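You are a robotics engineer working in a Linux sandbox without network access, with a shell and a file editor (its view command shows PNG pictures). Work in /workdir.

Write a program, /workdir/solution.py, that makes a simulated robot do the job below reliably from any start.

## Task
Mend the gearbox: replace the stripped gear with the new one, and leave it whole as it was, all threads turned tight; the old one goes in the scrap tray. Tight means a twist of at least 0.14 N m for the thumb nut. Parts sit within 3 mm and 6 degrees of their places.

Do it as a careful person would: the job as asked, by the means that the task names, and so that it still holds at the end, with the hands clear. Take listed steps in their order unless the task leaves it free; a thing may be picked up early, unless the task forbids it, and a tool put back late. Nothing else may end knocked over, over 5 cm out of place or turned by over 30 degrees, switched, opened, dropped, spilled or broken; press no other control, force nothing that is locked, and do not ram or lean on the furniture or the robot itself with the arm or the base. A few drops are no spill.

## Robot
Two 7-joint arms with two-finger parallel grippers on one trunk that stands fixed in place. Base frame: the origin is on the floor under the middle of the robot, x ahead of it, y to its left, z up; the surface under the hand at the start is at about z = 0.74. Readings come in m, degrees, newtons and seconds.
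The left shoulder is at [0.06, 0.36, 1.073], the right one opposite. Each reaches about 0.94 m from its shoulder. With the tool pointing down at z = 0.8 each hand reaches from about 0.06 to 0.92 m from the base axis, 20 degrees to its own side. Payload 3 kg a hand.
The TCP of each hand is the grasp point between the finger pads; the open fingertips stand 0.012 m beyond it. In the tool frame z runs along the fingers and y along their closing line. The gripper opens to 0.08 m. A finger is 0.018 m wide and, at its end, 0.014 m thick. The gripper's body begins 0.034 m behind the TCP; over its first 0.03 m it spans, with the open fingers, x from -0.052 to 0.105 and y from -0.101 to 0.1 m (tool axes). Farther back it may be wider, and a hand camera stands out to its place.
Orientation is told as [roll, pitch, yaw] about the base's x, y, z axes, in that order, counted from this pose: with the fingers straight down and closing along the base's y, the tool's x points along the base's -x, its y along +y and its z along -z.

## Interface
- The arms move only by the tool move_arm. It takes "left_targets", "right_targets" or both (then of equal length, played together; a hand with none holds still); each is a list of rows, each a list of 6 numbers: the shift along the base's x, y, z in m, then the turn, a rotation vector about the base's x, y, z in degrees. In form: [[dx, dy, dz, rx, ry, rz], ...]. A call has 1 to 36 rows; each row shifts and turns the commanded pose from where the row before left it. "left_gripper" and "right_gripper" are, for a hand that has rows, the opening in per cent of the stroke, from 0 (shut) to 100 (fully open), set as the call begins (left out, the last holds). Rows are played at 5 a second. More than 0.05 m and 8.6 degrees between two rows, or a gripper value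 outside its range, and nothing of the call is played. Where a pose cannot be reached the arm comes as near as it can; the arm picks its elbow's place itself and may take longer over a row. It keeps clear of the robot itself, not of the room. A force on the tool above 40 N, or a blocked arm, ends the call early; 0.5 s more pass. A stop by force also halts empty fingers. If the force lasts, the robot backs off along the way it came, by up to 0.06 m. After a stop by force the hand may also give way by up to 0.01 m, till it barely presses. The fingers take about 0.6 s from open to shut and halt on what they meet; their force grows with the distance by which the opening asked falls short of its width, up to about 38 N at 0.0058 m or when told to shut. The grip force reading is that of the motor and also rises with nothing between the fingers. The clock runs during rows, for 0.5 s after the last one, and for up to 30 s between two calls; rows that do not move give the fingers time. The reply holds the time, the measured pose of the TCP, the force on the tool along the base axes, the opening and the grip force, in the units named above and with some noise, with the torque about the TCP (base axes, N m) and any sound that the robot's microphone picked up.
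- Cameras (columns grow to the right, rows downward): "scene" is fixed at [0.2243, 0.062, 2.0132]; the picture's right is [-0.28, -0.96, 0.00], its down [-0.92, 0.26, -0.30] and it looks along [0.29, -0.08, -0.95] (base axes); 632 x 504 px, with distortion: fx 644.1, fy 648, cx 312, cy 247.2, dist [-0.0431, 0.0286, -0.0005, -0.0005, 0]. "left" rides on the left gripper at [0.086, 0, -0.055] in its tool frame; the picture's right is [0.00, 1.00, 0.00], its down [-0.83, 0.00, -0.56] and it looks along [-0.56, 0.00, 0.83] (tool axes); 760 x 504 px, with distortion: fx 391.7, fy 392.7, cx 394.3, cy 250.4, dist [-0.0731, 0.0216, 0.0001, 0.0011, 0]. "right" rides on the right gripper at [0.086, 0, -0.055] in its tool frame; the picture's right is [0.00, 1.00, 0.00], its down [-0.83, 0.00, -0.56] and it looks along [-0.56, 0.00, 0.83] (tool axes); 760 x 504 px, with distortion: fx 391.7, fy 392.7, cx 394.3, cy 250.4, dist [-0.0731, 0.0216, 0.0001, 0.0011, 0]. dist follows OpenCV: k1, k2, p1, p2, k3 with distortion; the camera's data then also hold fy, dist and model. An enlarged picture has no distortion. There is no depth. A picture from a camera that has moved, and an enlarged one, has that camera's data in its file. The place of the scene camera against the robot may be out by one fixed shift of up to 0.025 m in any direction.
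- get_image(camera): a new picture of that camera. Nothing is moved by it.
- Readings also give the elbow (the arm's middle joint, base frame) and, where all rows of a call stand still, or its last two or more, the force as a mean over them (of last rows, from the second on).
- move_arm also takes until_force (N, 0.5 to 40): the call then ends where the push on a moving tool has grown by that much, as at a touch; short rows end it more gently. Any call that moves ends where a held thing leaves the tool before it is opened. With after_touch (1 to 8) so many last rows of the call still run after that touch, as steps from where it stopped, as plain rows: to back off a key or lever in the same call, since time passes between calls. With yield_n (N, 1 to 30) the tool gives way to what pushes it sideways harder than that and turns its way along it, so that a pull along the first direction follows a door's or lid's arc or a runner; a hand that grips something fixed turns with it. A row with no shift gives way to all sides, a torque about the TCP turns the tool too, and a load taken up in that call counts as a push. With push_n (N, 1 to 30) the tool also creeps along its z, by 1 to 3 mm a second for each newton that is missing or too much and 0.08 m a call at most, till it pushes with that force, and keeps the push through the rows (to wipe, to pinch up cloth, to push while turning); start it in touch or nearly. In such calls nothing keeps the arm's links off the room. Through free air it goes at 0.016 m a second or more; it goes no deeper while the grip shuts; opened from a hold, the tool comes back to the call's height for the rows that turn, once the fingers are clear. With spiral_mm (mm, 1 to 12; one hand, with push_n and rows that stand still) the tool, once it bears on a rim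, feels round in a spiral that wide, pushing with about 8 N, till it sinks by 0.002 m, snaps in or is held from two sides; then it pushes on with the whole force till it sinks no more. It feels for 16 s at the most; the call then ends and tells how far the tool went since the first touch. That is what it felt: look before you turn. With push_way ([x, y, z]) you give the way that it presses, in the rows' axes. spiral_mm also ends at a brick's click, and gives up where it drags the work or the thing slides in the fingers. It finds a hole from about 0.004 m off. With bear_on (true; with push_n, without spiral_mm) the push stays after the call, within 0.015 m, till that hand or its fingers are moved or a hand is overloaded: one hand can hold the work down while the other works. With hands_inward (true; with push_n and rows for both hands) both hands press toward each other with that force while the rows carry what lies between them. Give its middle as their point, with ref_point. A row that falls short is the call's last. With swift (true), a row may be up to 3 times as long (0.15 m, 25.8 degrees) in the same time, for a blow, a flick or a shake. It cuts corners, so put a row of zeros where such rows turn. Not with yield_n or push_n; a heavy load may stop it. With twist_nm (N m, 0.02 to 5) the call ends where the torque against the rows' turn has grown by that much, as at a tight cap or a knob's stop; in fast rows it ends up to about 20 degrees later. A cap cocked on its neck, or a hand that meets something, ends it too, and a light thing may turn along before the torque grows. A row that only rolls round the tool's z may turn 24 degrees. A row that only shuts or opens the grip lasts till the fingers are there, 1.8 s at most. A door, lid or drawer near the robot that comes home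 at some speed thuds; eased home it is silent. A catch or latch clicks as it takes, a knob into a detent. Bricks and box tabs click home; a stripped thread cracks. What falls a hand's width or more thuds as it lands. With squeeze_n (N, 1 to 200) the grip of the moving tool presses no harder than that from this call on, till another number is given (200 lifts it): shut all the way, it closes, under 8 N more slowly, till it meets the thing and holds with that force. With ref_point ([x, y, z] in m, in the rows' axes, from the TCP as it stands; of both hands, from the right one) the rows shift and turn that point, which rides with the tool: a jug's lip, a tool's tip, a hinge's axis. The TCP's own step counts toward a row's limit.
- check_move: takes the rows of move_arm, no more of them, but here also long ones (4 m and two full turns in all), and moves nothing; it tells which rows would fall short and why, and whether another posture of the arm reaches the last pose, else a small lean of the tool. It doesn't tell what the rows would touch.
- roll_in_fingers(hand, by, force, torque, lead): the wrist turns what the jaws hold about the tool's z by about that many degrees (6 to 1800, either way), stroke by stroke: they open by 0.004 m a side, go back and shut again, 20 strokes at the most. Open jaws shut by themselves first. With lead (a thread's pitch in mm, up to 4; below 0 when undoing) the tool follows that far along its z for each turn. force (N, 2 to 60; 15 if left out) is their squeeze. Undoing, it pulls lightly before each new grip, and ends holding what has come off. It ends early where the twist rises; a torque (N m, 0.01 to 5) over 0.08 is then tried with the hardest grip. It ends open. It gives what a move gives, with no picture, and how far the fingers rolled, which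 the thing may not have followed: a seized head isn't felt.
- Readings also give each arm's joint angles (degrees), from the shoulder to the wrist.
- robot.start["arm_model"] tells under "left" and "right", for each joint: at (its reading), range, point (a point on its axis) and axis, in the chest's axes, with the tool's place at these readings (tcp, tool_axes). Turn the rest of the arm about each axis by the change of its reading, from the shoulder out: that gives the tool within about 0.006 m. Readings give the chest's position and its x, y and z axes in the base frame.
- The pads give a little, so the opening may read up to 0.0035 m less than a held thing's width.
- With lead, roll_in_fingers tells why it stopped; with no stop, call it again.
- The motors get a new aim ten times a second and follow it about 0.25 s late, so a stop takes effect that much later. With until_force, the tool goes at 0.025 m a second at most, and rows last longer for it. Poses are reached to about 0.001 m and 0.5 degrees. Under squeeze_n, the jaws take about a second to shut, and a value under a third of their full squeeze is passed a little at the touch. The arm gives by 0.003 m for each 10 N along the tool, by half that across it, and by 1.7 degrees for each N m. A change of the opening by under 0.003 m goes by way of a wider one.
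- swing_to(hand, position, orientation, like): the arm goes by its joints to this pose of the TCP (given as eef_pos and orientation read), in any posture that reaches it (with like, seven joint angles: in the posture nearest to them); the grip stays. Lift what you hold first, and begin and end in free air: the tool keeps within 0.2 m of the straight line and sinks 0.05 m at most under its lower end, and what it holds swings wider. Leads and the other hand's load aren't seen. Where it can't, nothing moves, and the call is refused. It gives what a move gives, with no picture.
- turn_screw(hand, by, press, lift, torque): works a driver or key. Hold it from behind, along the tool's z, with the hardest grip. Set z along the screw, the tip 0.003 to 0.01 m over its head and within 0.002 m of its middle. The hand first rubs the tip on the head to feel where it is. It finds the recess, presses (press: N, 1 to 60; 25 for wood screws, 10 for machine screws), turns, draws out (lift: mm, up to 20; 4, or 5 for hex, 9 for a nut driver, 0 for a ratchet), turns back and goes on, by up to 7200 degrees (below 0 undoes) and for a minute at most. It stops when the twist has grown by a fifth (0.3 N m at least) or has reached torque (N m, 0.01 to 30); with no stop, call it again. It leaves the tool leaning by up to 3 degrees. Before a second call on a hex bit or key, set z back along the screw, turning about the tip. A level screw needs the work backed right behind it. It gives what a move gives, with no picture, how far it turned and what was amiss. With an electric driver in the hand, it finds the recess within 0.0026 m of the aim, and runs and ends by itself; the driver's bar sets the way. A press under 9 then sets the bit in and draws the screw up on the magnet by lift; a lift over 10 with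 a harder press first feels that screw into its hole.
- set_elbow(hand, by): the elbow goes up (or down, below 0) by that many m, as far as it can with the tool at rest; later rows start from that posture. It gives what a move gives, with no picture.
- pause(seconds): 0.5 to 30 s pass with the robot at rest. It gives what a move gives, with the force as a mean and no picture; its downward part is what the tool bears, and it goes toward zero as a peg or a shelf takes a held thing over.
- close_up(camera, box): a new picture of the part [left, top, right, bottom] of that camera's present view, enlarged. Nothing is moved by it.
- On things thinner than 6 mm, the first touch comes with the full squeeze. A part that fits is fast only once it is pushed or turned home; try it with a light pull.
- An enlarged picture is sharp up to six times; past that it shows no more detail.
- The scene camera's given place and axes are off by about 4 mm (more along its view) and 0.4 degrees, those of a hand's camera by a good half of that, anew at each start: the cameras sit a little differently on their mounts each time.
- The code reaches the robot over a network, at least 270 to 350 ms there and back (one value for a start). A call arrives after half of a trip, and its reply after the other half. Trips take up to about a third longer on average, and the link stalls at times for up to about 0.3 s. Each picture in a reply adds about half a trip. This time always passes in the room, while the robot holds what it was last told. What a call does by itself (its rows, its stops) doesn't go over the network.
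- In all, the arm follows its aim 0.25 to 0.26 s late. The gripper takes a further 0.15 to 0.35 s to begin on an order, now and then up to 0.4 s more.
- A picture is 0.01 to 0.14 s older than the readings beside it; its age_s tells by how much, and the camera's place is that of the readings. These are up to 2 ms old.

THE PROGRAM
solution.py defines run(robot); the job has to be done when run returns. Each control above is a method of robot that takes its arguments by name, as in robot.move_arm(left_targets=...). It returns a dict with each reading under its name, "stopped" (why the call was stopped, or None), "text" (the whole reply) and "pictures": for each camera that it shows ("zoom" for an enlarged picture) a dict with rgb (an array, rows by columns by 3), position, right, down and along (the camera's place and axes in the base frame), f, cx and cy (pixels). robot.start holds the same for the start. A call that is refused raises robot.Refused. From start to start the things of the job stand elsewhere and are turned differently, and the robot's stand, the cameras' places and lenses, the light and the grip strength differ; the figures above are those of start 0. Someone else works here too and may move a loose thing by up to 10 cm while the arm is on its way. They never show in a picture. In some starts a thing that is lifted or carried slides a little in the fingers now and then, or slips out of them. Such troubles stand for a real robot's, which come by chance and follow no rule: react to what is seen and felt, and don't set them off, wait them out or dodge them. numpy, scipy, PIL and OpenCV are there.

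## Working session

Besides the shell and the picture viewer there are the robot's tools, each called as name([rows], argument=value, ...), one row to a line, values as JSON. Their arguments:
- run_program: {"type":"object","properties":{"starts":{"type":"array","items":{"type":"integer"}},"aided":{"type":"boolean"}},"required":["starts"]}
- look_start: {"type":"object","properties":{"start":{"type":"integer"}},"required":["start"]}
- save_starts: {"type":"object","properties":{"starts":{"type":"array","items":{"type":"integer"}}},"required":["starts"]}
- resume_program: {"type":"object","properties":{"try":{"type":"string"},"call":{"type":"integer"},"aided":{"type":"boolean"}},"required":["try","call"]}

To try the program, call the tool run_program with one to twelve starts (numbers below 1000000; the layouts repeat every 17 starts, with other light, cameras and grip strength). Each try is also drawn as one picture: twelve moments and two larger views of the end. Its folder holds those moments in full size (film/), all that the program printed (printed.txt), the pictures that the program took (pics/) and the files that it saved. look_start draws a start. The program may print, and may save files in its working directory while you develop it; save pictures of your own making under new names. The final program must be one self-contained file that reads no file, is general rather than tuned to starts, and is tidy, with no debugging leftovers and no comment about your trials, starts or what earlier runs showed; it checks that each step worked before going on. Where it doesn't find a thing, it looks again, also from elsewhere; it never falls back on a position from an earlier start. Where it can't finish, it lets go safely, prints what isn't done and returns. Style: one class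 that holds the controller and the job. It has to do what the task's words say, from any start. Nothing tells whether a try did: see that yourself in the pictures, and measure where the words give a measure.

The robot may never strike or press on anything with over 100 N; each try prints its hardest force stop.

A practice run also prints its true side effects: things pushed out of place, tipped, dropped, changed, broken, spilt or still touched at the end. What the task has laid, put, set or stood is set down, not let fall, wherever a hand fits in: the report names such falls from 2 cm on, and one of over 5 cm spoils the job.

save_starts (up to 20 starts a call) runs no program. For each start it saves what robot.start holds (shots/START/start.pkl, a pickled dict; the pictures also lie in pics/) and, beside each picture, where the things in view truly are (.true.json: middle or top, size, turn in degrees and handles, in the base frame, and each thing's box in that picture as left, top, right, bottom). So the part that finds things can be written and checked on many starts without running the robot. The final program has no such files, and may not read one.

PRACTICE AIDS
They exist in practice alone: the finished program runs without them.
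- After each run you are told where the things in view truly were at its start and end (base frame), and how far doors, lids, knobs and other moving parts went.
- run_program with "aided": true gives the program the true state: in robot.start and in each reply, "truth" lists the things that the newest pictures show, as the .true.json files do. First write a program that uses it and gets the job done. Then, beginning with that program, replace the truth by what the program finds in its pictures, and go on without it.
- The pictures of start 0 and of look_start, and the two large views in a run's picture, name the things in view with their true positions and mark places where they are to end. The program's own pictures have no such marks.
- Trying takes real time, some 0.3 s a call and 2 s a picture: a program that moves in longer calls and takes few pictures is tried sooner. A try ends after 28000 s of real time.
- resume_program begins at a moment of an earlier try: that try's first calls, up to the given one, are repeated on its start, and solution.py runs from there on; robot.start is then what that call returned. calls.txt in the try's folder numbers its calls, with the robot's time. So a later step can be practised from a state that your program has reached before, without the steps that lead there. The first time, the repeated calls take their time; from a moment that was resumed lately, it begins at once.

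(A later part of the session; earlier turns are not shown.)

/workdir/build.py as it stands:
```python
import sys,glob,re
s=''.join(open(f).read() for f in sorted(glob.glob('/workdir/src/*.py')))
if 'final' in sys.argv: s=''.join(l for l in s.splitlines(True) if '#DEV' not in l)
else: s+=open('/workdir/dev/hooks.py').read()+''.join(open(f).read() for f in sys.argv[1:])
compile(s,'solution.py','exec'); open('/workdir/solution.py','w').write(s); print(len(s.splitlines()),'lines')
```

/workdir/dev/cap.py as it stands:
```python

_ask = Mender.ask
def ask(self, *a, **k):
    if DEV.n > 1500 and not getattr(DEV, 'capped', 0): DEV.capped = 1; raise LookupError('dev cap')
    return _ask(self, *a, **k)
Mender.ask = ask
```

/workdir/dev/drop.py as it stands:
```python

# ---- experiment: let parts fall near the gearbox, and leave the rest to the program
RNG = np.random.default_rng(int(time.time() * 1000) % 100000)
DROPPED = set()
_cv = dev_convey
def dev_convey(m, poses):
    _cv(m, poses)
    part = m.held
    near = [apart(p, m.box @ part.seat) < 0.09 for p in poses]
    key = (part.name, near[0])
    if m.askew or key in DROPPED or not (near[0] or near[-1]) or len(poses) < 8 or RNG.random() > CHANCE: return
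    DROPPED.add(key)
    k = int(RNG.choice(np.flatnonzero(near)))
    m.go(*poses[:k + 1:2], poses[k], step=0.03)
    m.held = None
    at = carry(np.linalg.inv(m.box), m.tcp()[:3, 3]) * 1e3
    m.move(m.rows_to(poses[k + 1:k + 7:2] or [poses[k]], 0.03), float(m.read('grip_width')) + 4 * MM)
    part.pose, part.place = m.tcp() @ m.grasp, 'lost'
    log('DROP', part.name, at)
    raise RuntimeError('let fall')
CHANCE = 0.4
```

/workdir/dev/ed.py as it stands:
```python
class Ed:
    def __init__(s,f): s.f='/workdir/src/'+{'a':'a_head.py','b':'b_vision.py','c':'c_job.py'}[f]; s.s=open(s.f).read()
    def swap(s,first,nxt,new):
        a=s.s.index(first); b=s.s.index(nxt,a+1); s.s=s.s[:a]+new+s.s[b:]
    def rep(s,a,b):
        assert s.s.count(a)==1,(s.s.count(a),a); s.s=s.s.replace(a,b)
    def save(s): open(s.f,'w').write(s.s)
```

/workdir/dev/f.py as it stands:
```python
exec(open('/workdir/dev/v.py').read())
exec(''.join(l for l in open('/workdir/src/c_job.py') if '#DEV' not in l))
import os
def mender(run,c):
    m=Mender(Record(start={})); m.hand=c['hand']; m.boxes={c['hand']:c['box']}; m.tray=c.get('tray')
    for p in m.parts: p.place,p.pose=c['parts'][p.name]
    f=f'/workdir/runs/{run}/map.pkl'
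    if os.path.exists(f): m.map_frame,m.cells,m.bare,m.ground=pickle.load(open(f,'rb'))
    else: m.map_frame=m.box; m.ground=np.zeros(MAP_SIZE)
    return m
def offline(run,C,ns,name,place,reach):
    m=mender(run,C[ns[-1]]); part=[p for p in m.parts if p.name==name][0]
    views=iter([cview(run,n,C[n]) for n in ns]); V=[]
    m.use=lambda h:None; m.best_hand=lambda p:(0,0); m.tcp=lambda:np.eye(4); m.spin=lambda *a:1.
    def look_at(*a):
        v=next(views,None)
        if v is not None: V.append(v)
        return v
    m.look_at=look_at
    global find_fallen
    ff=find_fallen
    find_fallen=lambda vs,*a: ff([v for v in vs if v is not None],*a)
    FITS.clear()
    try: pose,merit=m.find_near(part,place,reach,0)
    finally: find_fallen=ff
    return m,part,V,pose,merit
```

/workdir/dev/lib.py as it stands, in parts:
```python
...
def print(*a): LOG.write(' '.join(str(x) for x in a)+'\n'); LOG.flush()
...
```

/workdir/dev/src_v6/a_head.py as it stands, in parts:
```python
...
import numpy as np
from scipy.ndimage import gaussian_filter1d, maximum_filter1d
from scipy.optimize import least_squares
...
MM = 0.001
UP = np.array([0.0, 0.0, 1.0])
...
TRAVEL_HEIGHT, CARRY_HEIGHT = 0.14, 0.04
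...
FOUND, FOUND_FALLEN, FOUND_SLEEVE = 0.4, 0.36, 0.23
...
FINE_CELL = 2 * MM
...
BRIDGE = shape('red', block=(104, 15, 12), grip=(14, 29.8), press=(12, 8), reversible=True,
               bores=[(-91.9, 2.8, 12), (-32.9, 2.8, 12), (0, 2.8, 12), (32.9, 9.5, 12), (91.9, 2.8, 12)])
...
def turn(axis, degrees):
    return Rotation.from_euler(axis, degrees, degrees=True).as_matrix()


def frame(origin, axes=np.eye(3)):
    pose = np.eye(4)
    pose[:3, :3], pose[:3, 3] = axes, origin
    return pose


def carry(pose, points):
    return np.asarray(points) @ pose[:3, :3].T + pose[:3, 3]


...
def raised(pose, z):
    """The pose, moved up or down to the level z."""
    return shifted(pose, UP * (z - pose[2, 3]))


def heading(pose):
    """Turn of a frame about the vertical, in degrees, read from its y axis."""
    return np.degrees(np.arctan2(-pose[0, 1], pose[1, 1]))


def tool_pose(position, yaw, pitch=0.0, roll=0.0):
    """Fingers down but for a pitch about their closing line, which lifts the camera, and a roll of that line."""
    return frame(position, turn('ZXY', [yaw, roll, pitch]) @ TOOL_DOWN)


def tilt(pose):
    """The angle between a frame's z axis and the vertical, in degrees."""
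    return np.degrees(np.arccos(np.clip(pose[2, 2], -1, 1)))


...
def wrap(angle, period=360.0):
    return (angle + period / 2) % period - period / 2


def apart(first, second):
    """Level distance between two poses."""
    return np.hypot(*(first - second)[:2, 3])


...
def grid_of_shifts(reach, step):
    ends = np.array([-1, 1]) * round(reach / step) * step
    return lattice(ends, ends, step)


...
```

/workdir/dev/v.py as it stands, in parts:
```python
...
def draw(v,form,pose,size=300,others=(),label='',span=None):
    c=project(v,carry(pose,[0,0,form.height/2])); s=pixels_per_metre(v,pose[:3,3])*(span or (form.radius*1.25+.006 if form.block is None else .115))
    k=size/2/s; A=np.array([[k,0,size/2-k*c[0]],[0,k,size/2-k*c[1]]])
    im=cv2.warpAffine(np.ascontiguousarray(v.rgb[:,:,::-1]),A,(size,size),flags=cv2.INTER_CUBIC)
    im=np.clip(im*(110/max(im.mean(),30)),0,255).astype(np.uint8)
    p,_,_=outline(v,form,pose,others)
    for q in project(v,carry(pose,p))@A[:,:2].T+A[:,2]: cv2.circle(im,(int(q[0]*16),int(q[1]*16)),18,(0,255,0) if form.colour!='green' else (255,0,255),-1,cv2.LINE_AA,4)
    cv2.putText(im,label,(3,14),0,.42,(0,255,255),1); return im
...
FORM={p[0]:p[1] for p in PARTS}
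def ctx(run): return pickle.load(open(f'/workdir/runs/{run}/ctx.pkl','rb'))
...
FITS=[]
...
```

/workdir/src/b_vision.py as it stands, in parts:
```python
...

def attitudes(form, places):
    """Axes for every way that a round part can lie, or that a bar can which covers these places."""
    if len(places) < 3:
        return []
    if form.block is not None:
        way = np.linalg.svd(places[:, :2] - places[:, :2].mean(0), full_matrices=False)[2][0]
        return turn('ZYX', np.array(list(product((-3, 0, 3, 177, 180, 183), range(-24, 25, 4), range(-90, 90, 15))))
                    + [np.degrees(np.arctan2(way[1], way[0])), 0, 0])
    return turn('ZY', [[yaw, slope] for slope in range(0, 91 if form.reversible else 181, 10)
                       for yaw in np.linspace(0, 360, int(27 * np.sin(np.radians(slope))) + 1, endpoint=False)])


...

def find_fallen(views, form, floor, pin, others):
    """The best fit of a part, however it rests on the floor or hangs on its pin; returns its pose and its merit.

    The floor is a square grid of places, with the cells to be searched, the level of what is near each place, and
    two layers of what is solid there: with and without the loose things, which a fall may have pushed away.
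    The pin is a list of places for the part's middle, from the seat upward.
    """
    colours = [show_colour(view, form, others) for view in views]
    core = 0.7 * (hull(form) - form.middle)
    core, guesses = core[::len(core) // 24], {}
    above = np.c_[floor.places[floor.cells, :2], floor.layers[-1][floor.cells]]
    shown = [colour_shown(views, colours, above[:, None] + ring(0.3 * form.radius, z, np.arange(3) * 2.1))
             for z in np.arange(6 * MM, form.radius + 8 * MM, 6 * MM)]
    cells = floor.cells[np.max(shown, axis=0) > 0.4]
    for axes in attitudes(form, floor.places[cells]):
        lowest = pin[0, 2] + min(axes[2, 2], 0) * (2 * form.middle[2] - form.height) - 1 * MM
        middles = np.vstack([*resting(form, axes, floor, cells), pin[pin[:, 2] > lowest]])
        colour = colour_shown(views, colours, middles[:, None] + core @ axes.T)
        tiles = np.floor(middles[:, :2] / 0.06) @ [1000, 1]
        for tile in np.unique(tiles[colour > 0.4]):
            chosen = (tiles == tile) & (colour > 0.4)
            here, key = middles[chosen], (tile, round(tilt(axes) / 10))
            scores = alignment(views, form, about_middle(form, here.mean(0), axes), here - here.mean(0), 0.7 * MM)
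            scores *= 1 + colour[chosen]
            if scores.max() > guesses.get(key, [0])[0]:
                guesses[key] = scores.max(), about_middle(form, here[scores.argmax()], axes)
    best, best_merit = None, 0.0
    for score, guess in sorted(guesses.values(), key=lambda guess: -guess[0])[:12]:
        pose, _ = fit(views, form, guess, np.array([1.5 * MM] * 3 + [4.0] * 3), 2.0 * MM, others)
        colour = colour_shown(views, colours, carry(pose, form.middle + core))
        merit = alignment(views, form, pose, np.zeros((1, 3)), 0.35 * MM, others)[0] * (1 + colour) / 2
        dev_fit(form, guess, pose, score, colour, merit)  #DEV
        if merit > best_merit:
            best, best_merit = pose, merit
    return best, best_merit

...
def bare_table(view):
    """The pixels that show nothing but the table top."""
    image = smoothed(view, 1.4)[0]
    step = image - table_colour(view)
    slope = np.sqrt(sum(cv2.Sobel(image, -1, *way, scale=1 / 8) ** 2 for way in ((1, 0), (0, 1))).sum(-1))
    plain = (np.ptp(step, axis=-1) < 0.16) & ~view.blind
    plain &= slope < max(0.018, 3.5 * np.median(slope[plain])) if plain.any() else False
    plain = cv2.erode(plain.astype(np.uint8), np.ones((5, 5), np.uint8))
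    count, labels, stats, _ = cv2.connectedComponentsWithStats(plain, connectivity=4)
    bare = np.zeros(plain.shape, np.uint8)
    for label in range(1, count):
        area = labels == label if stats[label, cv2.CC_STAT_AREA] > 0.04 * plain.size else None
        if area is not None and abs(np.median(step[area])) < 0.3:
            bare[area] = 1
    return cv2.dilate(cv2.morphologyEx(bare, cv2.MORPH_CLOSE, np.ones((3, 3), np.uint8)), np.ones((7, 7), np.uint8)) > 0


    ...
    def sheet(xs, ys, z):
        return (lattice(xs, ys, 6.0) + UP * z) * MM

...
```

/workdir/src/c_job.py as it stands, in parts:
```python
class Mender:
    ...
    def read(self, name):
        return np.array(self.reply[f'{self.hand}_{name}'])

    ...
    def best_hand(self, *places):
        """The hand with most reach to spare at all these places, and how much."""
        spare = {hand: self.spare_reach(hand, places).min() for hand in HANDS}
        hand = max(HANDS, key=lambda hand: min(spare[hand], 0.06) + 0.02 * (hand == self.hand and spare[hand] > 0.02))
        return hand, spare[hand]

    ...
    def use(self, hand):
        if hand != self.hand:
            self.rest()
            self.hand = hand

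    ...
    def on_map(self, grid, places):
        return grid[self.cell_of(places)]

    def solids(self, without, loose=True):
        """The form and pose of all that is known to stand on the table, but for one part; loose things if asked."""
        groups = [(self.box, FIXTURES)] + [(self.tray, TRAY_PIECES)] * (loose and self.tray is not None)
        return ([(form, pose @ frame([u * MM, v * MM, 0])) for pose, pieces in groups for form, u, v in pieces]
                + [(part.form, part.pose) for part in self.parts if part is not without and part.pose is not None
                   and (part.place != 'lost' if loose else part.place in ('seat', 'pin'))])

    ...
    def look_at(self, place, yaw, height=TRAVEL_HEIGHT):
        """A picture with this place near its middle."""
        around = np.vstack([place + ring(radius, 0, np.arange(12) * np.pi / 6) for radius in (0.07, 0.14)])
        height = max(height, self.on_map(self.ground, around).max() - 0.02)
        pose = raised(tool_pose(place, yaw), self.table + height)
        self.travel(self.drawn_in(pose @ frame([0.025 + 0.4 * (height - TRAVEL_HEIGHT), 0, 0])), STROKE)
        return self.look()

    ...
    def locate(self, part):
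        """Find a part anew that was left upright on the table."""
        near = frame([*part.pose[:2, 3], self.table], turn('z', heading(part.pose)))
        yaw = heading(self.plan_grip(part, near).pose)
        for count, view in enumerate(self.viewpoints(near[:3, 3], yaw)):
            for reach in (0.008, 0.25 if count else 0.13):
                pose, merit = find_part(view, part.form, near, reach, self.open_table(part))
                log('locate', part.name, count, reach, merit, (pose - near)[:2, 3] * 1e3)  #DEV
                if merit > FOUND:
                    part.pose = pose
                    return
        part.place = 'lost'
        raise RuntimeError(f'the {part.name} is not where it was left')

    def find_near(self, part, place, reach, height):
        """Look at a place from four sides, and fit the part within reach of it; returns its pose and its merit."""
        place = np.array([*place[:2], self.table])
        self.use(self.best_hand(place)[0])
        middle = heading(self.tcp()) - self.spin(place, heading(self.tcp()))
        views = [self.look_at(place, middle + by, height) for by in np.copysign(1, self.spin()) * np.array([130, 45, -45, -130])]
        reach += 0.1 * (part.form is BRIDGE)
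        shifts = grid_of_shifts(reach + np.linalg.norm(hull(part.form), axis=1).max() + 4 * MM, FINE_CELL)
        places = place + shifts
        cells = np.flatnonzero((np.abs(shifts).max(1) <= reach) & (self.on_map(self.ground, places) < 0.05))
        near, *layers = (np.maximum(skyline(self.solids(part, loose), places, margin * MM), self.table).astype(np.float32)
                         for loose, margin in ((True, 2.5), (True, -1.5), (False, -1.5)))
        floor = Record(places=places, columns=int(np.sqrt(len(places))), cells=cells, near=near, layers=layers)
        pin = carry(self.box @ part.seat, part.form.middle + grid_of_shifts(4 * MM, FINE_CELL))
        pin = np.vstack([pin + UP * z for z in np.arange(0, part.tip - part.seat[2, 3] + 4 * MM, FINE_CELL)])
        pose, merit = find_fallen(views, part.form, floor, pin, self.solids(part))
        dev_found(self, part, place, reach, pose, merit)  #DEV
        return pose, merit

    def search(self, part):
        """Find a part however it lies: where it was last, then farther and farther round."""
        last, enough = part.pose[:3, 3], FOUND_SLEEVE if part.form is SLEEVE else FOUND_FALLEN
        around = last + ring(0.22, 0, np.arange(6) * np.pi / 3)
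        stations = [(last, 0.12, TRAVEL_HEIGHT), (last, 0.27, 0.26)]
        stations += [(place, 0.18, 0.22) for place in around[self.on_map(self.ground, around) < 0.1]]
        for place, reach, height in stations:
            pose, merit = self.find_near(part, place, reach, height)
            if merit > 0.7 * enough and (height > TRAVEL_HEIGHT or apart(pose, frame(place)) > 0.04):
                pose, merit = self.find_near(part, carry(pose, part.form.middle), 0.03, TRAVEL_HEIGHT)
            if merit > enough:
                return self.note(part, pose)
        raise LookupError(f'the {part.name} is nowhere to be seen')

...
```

```bash
cd /workdir; cat dev/v.py; ls dev; cat dev/mk*.py 2>/dev/null | head -40
```

```text
import sys,pickle,glob,json,time
exec(''.join(open(f).read() for f in sorted(glob.glob('/workdir/src/[ab]_*.py'))))
np.set_printoptions(precision=2,suppress=True,linewidth=170)
def load(f,mount=np.eye(4)):
    P,r=pickle.load(open(f'/workdir/runs/{f}.pkl','rb')); v=make_view(P,mount); v.rgb=P['rgb']; v.r=r
    for h in HANDS:
        if np.linalg.norm(np.array(r[h+'_eef_pos'])-P['position'])<.11:
            v.tcp=tcp(r,h); v.tcp[:3,3]+=v.given[:3,3]-carry(v.tcp,CAMERA_AT); v.blind=finger_mask(v,v.tcp,r[h+'_grip_width'])
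    return v
def tcp(r,h): return frame(r[h+'_eef_pos'],Rotation.from_euler('xyz',r[h+'_orientation'],degrees=True).as_matrix()@TOOL_DOWN)
def small(x): return frame(np.array(x[:3])*1e-3,Rotation.from_rotvec(x[3:6],degrees=True).as_matrix())
def truebox(i):
    for c in ['scene','left','right']:
        for t in json.load(open(f'/workdir/shots/{i%17}/pics/000_{c}.true.json'))['things']:
            if t['name']=='red bridge': return frame(t['centre'][:2]+[.74],turn('z',-102.6))
def draw(v,form,pose,size=300,others=(),label='',span=None):
    c=project(v,carry(pose,[0,0,form.height/2])); s=pixels_per_metre(v,pose[:3,3])*(span or (form.radius*1.25+.006 if form.block is None else .115))
    k=size/2/s; A=np.array([[k,0,size/2-k*c[0]],[0,k,size/2-k*c[1]]])
    im=cv2.warpAffine(np.ascontiguousarray(v.rgb[:,:,::-1]),A,(size,size),flags=cv2.INTER_CUBIC)
    im=np.clip(im*(110/max(im.mean(),30)),0,255).astype(np.uint8)
    p,_,_=outline(v,form,pose,others)
    for q in project(v,carry(pose,p))@A[:,:2].T+A[:,2]: cv2.circle(im,(int(q[0]*16),int(q[1]*16)),18,(0,255,0) if form.colour!='green' else (255,0,255),-1,cv2.LINE_AA,4)
    cv2.putText(im,label,(3,14),0,.42,(0,255,255),1); return im
def sheet(ims,cols,name='m'):
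    ims=list(ims)
    while len(ims)%cols: ims.append(ims[0]*0)
    cv2.imwrite(f'/workdir/pics/{name}.png',np.vstack([np.hstack(ims[i:i+cols]) for i in range(0,len(ims),cols)]))
NAMES={'horn': 'round horn', 'right nut': 'thumb nut', 'left nut': 'thumb nut', 'bridge': 'red bridge', 'sleeve': 'spacer sleeve'}
FORM={p[0]:p[1] for p in PARTS}
def ctx(run): return pickle.load(open(f'/workdir/runs/{run}/ctx.pkl','rb'))
def cview(run,n,c):
    P=dict(c['P']); P['rgb']=cv2.imread(f'/workdir/runs/{run}/v{n:04d}.jpg')[:,:,::-1].copy()
    v=make_view(P,c['mount']); v.rgb=P['rgb']; v.blind=finger_mask(v,c['tcp'],c['width']); return v
def ctrue(c,name,near):
    T=[t for t in c['truth'] if t['name']==NAMES.get(name,name) and 'centre' in t]
    return min(T,key=lambda t:np.linalg.norm(np.array(t['centre'])-near)) if T else None
FITS=[]
def dev_fit(form,*a): FITS.append(a)
bench.py
bench.txt
cap.py
cases.pkl
cases.py
dbg.py
drop.py
e.py
ed.py
f.py
final_v1.py
hand.py
hooks.py
lib.py
mont.py
ortho.py
prof.py
seed.py
show.py
src_v1
src_v2
src_v3
src_v4
src_v5
src_v6
t1.py
t10.py
t11.py
t12.py
t13.py
t14.py
t15.py
t2.py
t3.py
t4.py
t5.py
t6.py
t7.py
t8.py
t9.py
v.py
x_check.py
x_flip.py
```

```bash
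cd /workdir; cat > dev/one.py <<'E'
# usage: one.py run n [n ...]  -- refit a logged search offline and draw the best fits
exec(open('/workdir/dev/f.py').read())
run=sys.argv[1]; C=ctx(run); ims=[]
for n in map(int,sys.argv[2:]):
    c=C[n]; f=c['found']; name=c['part']; form=FORM[name]; t0=time.time()
    m,part,V,pose,merit=offline(run,C,f['ns'],name,f['place'],f['reach']); I=np.linalg.inv(m.box)
    print(n,name,'merit',round(merit,2),'place',(carry(I,f['place'])*1e3).round(),'reach',f['reach'],f'{time.time()-t0:.0f}s')
    for k,(g,p,score,col,merit) in enumerate(sorted(FITS,key=lambda f:-f[4])[:4]):
        d=lambda p:f"{(carry(I@p,UP*form.height/2)*1e3).round().astype(int)} t{tilt(p):.0f} h{wrap(heading(p)-heading(m.box)):.0f}"
        print(f"   guess {d(g)} s{score/2:.2f} fit {d(p)} col {col:.2f} merit {merit:.2f}")
        if k<1: ims+=[draw(v,form,p,300,label=f'{n} {k} {merit:.2f}',span=0.17 if form is BRIDGE else None) for v in V]
sheet(ims,4)
E
python dev/one.py 030_start7 636 648 672
```

```text
636 bridge merit 0.11 place [124.  61.   0.] reach 0.22 34s
   guess [205  65   6] t0 h21 s0.16 fit [205  65   6] t1 h20 col 0.52 merit 0.11
   guess [205  65  10] t15 h24 s0.12 fit [205  64   9] t16 h24 col 0.46 merit 0.11
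   guess [150  44  27] t12 h21 s0.12 fit [150  44  27] t13 h21 col 0.58 merit 0.10
   guess [94 56 43] t75 h163 s0.11 fit [94 56 43] t76 h163 col 0.46 merit 0.09
648 bridge merit 0.09 place [124.  61.   0.] reach 0.37 40s
   guess [103  62  15] t90 h174 s0.09 fit [103  63  15] t91 h21 col 0.57 merit 0.09
   guess [126  72   6] t0 h-27 s0.11 fit [125  72   6] t0 h-27 col 0.00 merit 0.09
   guess [110  60  15] t90 h-10 s0.09 fit [109  60  15] t88 h-24 col 0.56 merit 0.09
   guess [152  53   6] t0 h153 s0.09 fit [152  54   6] t1 h154 col 0.52 merit 0.09
672 bridge merit 1.07 place [121.  60.   0.] reach 0.13 53s
   guess [121  60   6] t0 h-1 s1.02 fit [122  61   6] t1 h-2 col 0.96 merit 1.07
   guess [121  62  10] t15 h-1 s0.64 fit [122  62   7] t9 h-2 col 0.96 merit 0.88
   guess [90 62  6] t0 h179 s0.56 fit [89 62  6] t2 h178 col 0.96 merit 0.59
   guess [132  61   6] t0 h-1 s0.54 fit [131  61   5] t1 h-2 col 1.00 merit 0.56
```

View /workdir/pics/m.png

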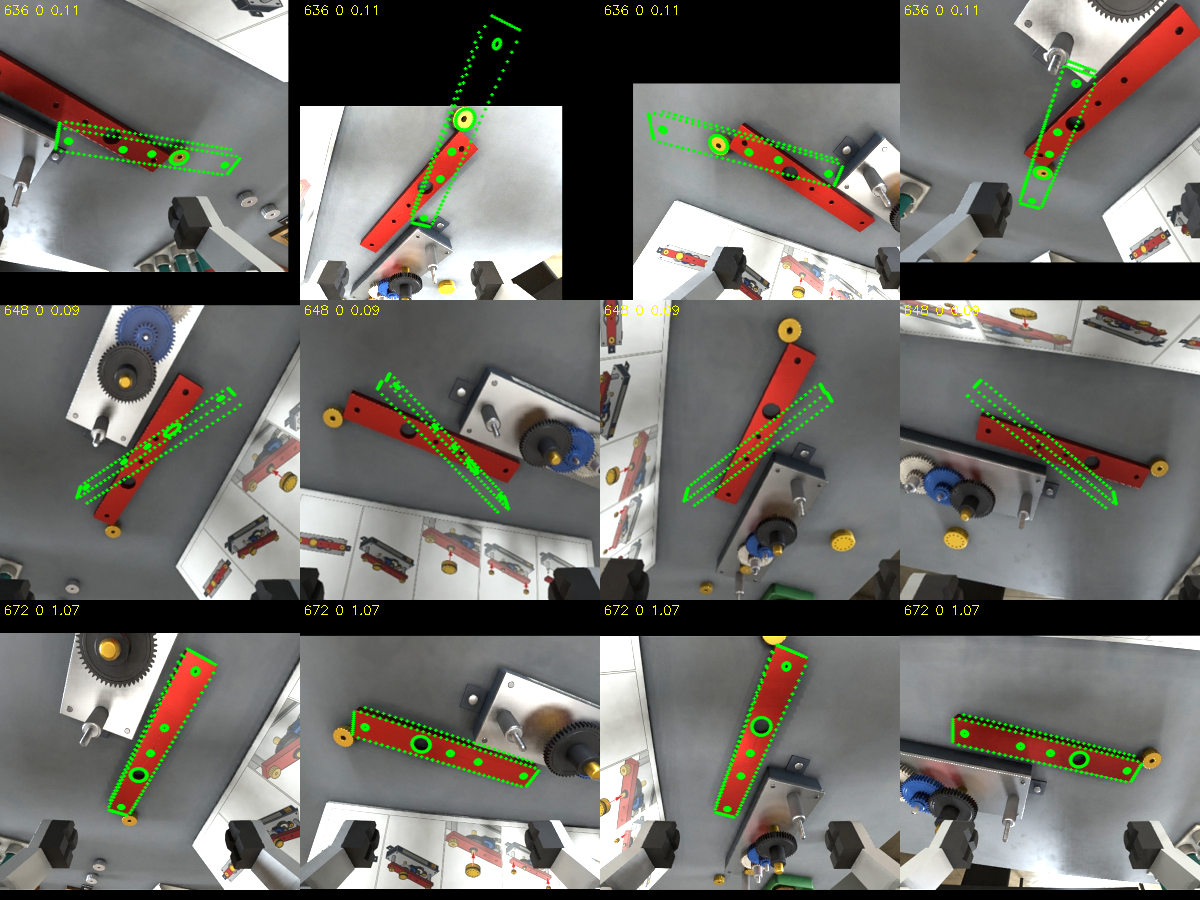

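```bash
cd /workdir; python - <<'E'
exec(open('/workdir/dev/ed.py').read())
e=Ed('a')
e.rep("from scipy.ndimage import gaussian_filter1d, maximum_filter1d","from scipy.ndimage import gaussian_filter1d, label, maximum_filter1d")
e.save()
e=Ed('b')
e.swap("def attitudes(form, places):","        return turn('ZYX'",'''def attitudes(form, floor, cells):
    """Axes for every way that a round part can lie, or that a bar can which covers the largest patch of these cells."""
    if len(cells) < 3:
        return []
    if form.block is not None:
        patch = label(np.bincount(cells, minlength=len(floor.places)).reshape(-1, floor.columns))[0].ravel()[cells]
        places = floor.places[cells[patch == np.bincount(patch).argmax()], :2]
        way = np.linalg.svd(places - places.mean(0), full_matrices=False)[2][0]
''')
e.rep("attitudes(form, floor.places[cells])","attitudes(form, floor, cells)")
e.rep("def find_fallen(views, form, floor, pin, others):","def find_fallen(views, form, floor, pin, last, others):")
e.rep("from the seat upward.\n","from the seat upward.  The pose last known is tried too.\n")
e.rep("core, guesses = core[::len(core) // 24], {}","core, guesses = core[::len(core) // 24], {None: (np.inf, last)}")
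e.rep("key=lambda guess: -guess[0])[:12]:","key=lambda guess: -guess[0])[:13]:")
e.rep("    best, best_merit = None, 0.0\n    for score, guess","    best, best_merit = last, 0.0\n    for score, guess")
e.rep("""    for label in range(1, count):
        area = labels == label if stats[label, cv2.CC_STAT_AREA] > 0.04 * plain.size else None
        if area is not None and abs(np.median(step[area])) < 0.3:
            bare[area] = 1
""","""    for patch in np.flatnonzero(stats[1:, cv2.CC_STAT_AREA] > 0.04 * plain.size) + 1:
        if abs(np.median(step[labels == patch])) < 0.3:
            bare[labels == patch] = 1
""")
e.rep("    count, labels, stats, _ = cv2.connectedComponentsWithStats(plain","    _, labels, stats, _ = cv2.connectedComponentsWithStats(plain")
e.save()
e=Ed('c')
e.rep("grid_of_shifts(4 * MM, FINE_CELL))","grid_of_shifts(6 * MM, FINE_CELL))")
e.rep("find_fallen(views, part.form, floor, pin, self.solids(part))","find_fallen(views, part.form, floor, pin, part.pose, self.solids(part))")
e.rep("""                pose, merit = self.find_near(part, carry(pose, part.form.middle), 0.03, TRAVEL_HEIGHT)
""","""                part.pose = pose
                pose, merit = self.find_near(part, carry(pose, part.form.middle), 0.03, TRAVEL_HEIGHT)
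""")
e.save()
E
python dev/one.py 030_start7 636 648; python dev/one.py 030_start2 441 467 560
```

```text
636 bridge merit 1.07 place [124.  61.   0.] reach 0.22 64s
   guess [122  61   6] t0 h-2 s1.11 fit [122  61   6] t1 h-2 col 0.96 merit 1.07
   guess [124  61   6] t0 h-2 sinf fit [122  61   6] t1 h-2 col 0.96 merit 1.07
   guess [122  61  10] t15 h-2 s0.64 fit [122  60   7] t14 h-2 col 0.94 merit 0.58
   guess [89 61  6] t0 h178 s0.59 fit [89 62  6] t2 h178 col 0.96 merit 0.58
648 bridge merit 1.08 place [124.  61.   0.] reach 0.37 68s
   guess [122  61   6] t0 h-2 s1.07 fit [122  61   6] t1 h-2 col 0.94 merit 1.08
   guess [124  61   6] t0 h-2 sinf fit [122  61   6] t1 h-2 col 0.94 merit 1.07
   guess [121  62  10] t15 h-2 s0.71 fit [122  62   6] t8 h-2 col 0.94 merit 1.04
   guess [121  62  10] t15 h1 s0.57 fit [122  62   8] t13 h1 col 0.95 merit 0.68
441 new gear merit 0.2 place [-32.   0.   0.] reach 0.12 41s
   guess [-29 -27  52] t90 h90 s0.20 fit [-29 -26  52] t90 h90 col 0.91 merit 0.20
   guess [  2 -32  43] t140 h-77 s0.20 fit [  1 -32  43] t141 h-77 col 0.79 merit 0.18
   guess [-23  28  52] t90 h-90 s0.19 fit [-23  28  52] t87 h-89 col 0.45 merit 0.17
   guess [  4 -28  40] t160 h31 s0.16 fit [  4 -28  40] t159 h31 col 0.88 merit 0.17
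467 new gear merit 0.17 place [-32.  -1.   0.] reach 0.03 21s
   guess [-21 -32  52] t90 h-77 s0.17 fit [-21 -32  52] t90 h-79 col 0.89 merit 0.17
   guess [-55  15  47] t20 h31 s0.14 fit [-54  15  47] t22 h31 col 0.40 merit 0.15
   guess [-24  36  52] t90 h77 s0.15 fit [-24  36  52] t91 h79 col 0.56 merit 0.14
   guess [-14  31  43] t140 h83 s0.13 fit [-14  30  43] t141 h83 col 0.40 merit 0.14
560 new gear merit 0.2 place [-32.  -1.   0.] reach 0.03 23s
   guess [-21  33  43] t140 h103 s0.22 fit [-21  34  43] t143 h103 col 0.71 merit 0.20
   guess [-23  32  41] t150 h103 s0.19 fit [-23  32  41] t149 h102 col 0.75 merit 0.20
   guess [-28  32  52] t90 h90 s0.19 fit [-28  31  52] t90 h89 col 0.87 merit 0.18
   guess [-23  27  41] t110 h-91 s0.16 fit [-23  27  40] t108 h-90 col 0.81 merit 0.17
```

View /workdir/pics/m.png

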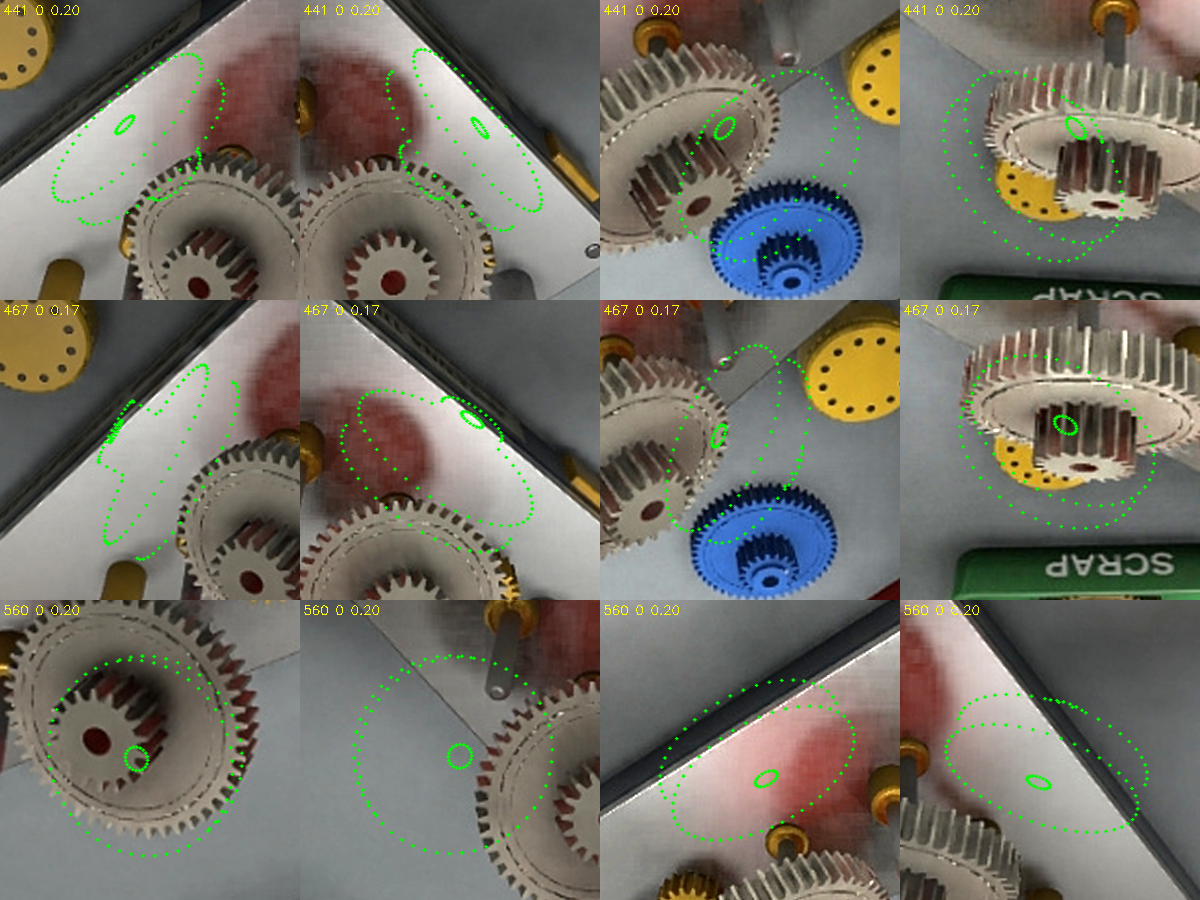

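```bash
cd /workdir; python - <<'E'
exec(open('/workdir/dev/ed.py').read())
e=Ed('c')
e.rep('''        """A picture with this place near its middle."""
''','''        """A picture with this place near its middle, from at least so high above it."""
''')
e.rep("""        height = max(height, self.on_map(self.ground, around).max() - 0.02)
        pose = raised(tool_pose(place, yaw), self.table + height)
""","""        height = max(height, self.table + self.on_map(self.ground, around).max() - 0.02 - place[2])
        pose = tool_pose(place + UP * height, yaw)
""")
e.rep("""        place = np.array([*place[:2], self.table])
        self.use(self.best_hand(place)[0])
        middle""","""        self.use(self.best_hand(place)[0])
        middle""")
e.rep("        places = place + shifts\n","        places = [*place[:2], self.table] + shifts\n")
e.rep("last, enough = part.pose[:3, 3], FOUND_SLEEVE","last, enough = raised(part.pose, self.table)[:3, 3], FOUND_SLEEVE")
e.rep("""            if merit > 0.7 * enough and (height > TRAVEL_HEIGHT or apart(pose, frame(place)) > 0.04):""",
"""            if merit > 0.7 * enough and (height > TRAVEL_HEIGHT or np.linalg.norm(pose[:3, 3] - place) > 0.045):""")
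e.save()
E
cat > /tmp/t.py <<'E'
exec(open('/workdir/dev/f.py').read())
run='030_start2'; C=ctx(run); hint=C[454]['found']['pose']
for n in (467,560):
    f=C[n]['found']; C[f['ns'][-1]]['parts']['new gear']=('lost',hint)
    print(offline(run,C,f['ns'],'new gear',f['place'],f['reach'])[-1], FITS[0][2:])
E
python /tmp/t.py; python build.py dev/drop.py dev/cap.py
```

```text
0.34488463440055706 (inf, np.float32(0.09172942), np.float64(0.34488463440055706))
0.34207724364089925 (inf, np.float32(0.048757043), np.float64(0.34207724364089925))
2006 lines
```

```bash
cd /workdir; python build.py dev/drop.py dev/cap.py; grep -n 'def look_at' -A8 src/c_job.py; grep -n 'def search' -A16 src/c_job.py; cp -r src dev/src_v7
```

```text
2006 lines
492:    def look_at(self, place, yaw, height=TRAVEL_HEIGHT):
493-        """A picture with this place near its middle, from at least so high above it."""
494-        around = np.vstack([place + ring(radius, 0, np.arange(12) * np.pi / 6) for radius in (0.07, 0.14)])
495-        height = max(height, self.table + self.on_map(self.ground, around).max() - 0.02 - place[2])
496-        pose = tool_pose(place + UP * height, yaw)
497-        self.travel(self.drawn_in(pose @ frame([0.025 + 0.4 * (height - TRAVEL_HEIGHT), 0, 0])), STROKE)
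498-        return self.look()
499-
500-    def viewpoints(self, place, yaw):
539:    def search(self, part):
540-        """Find a part however it lies: where it was last, then farther and farther round."""
541-        last, enough = raised(part.pose, self.table)[:3, 3], FOUND_SLEEVE if part.form is SLEEVE else FOUND_FALLEN
542-        around = last + ring(0.22, 0, np.arange(6) * np.pi / 3)
543-        stations = [(last, 0.12, TRAVEL_HEIGHT), (last, 0.27, 0.26)]
544-        stations += [(place, 0.18, 0.22) for place in around[self.on_map(self.ground, around) < 0.1]]
545-        for place, reach, height in stations:
546-            pose, merit = self.find_near(part, place, reach, height)
547-            if merit > 0.7 * enough and (height > TRAVEL_HEIGHT or np.linalg.norm(pose[:3, 3] - place) > 0.045):
548-                part.pose = pose
549-                pose, merit = self.find_near(part, carry(pose, part.form.middle), 0.03, TRAVEL_HEIGHT)
550-            if merit > enough:
551-                return self.note(part, pose)
552-        raise LookupError(f'the {part.name} is nowhere to be seen')
553-
554-    def note(self, part, pose):
555-        """Tell from the pose at which a part was found what its place is."""
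```

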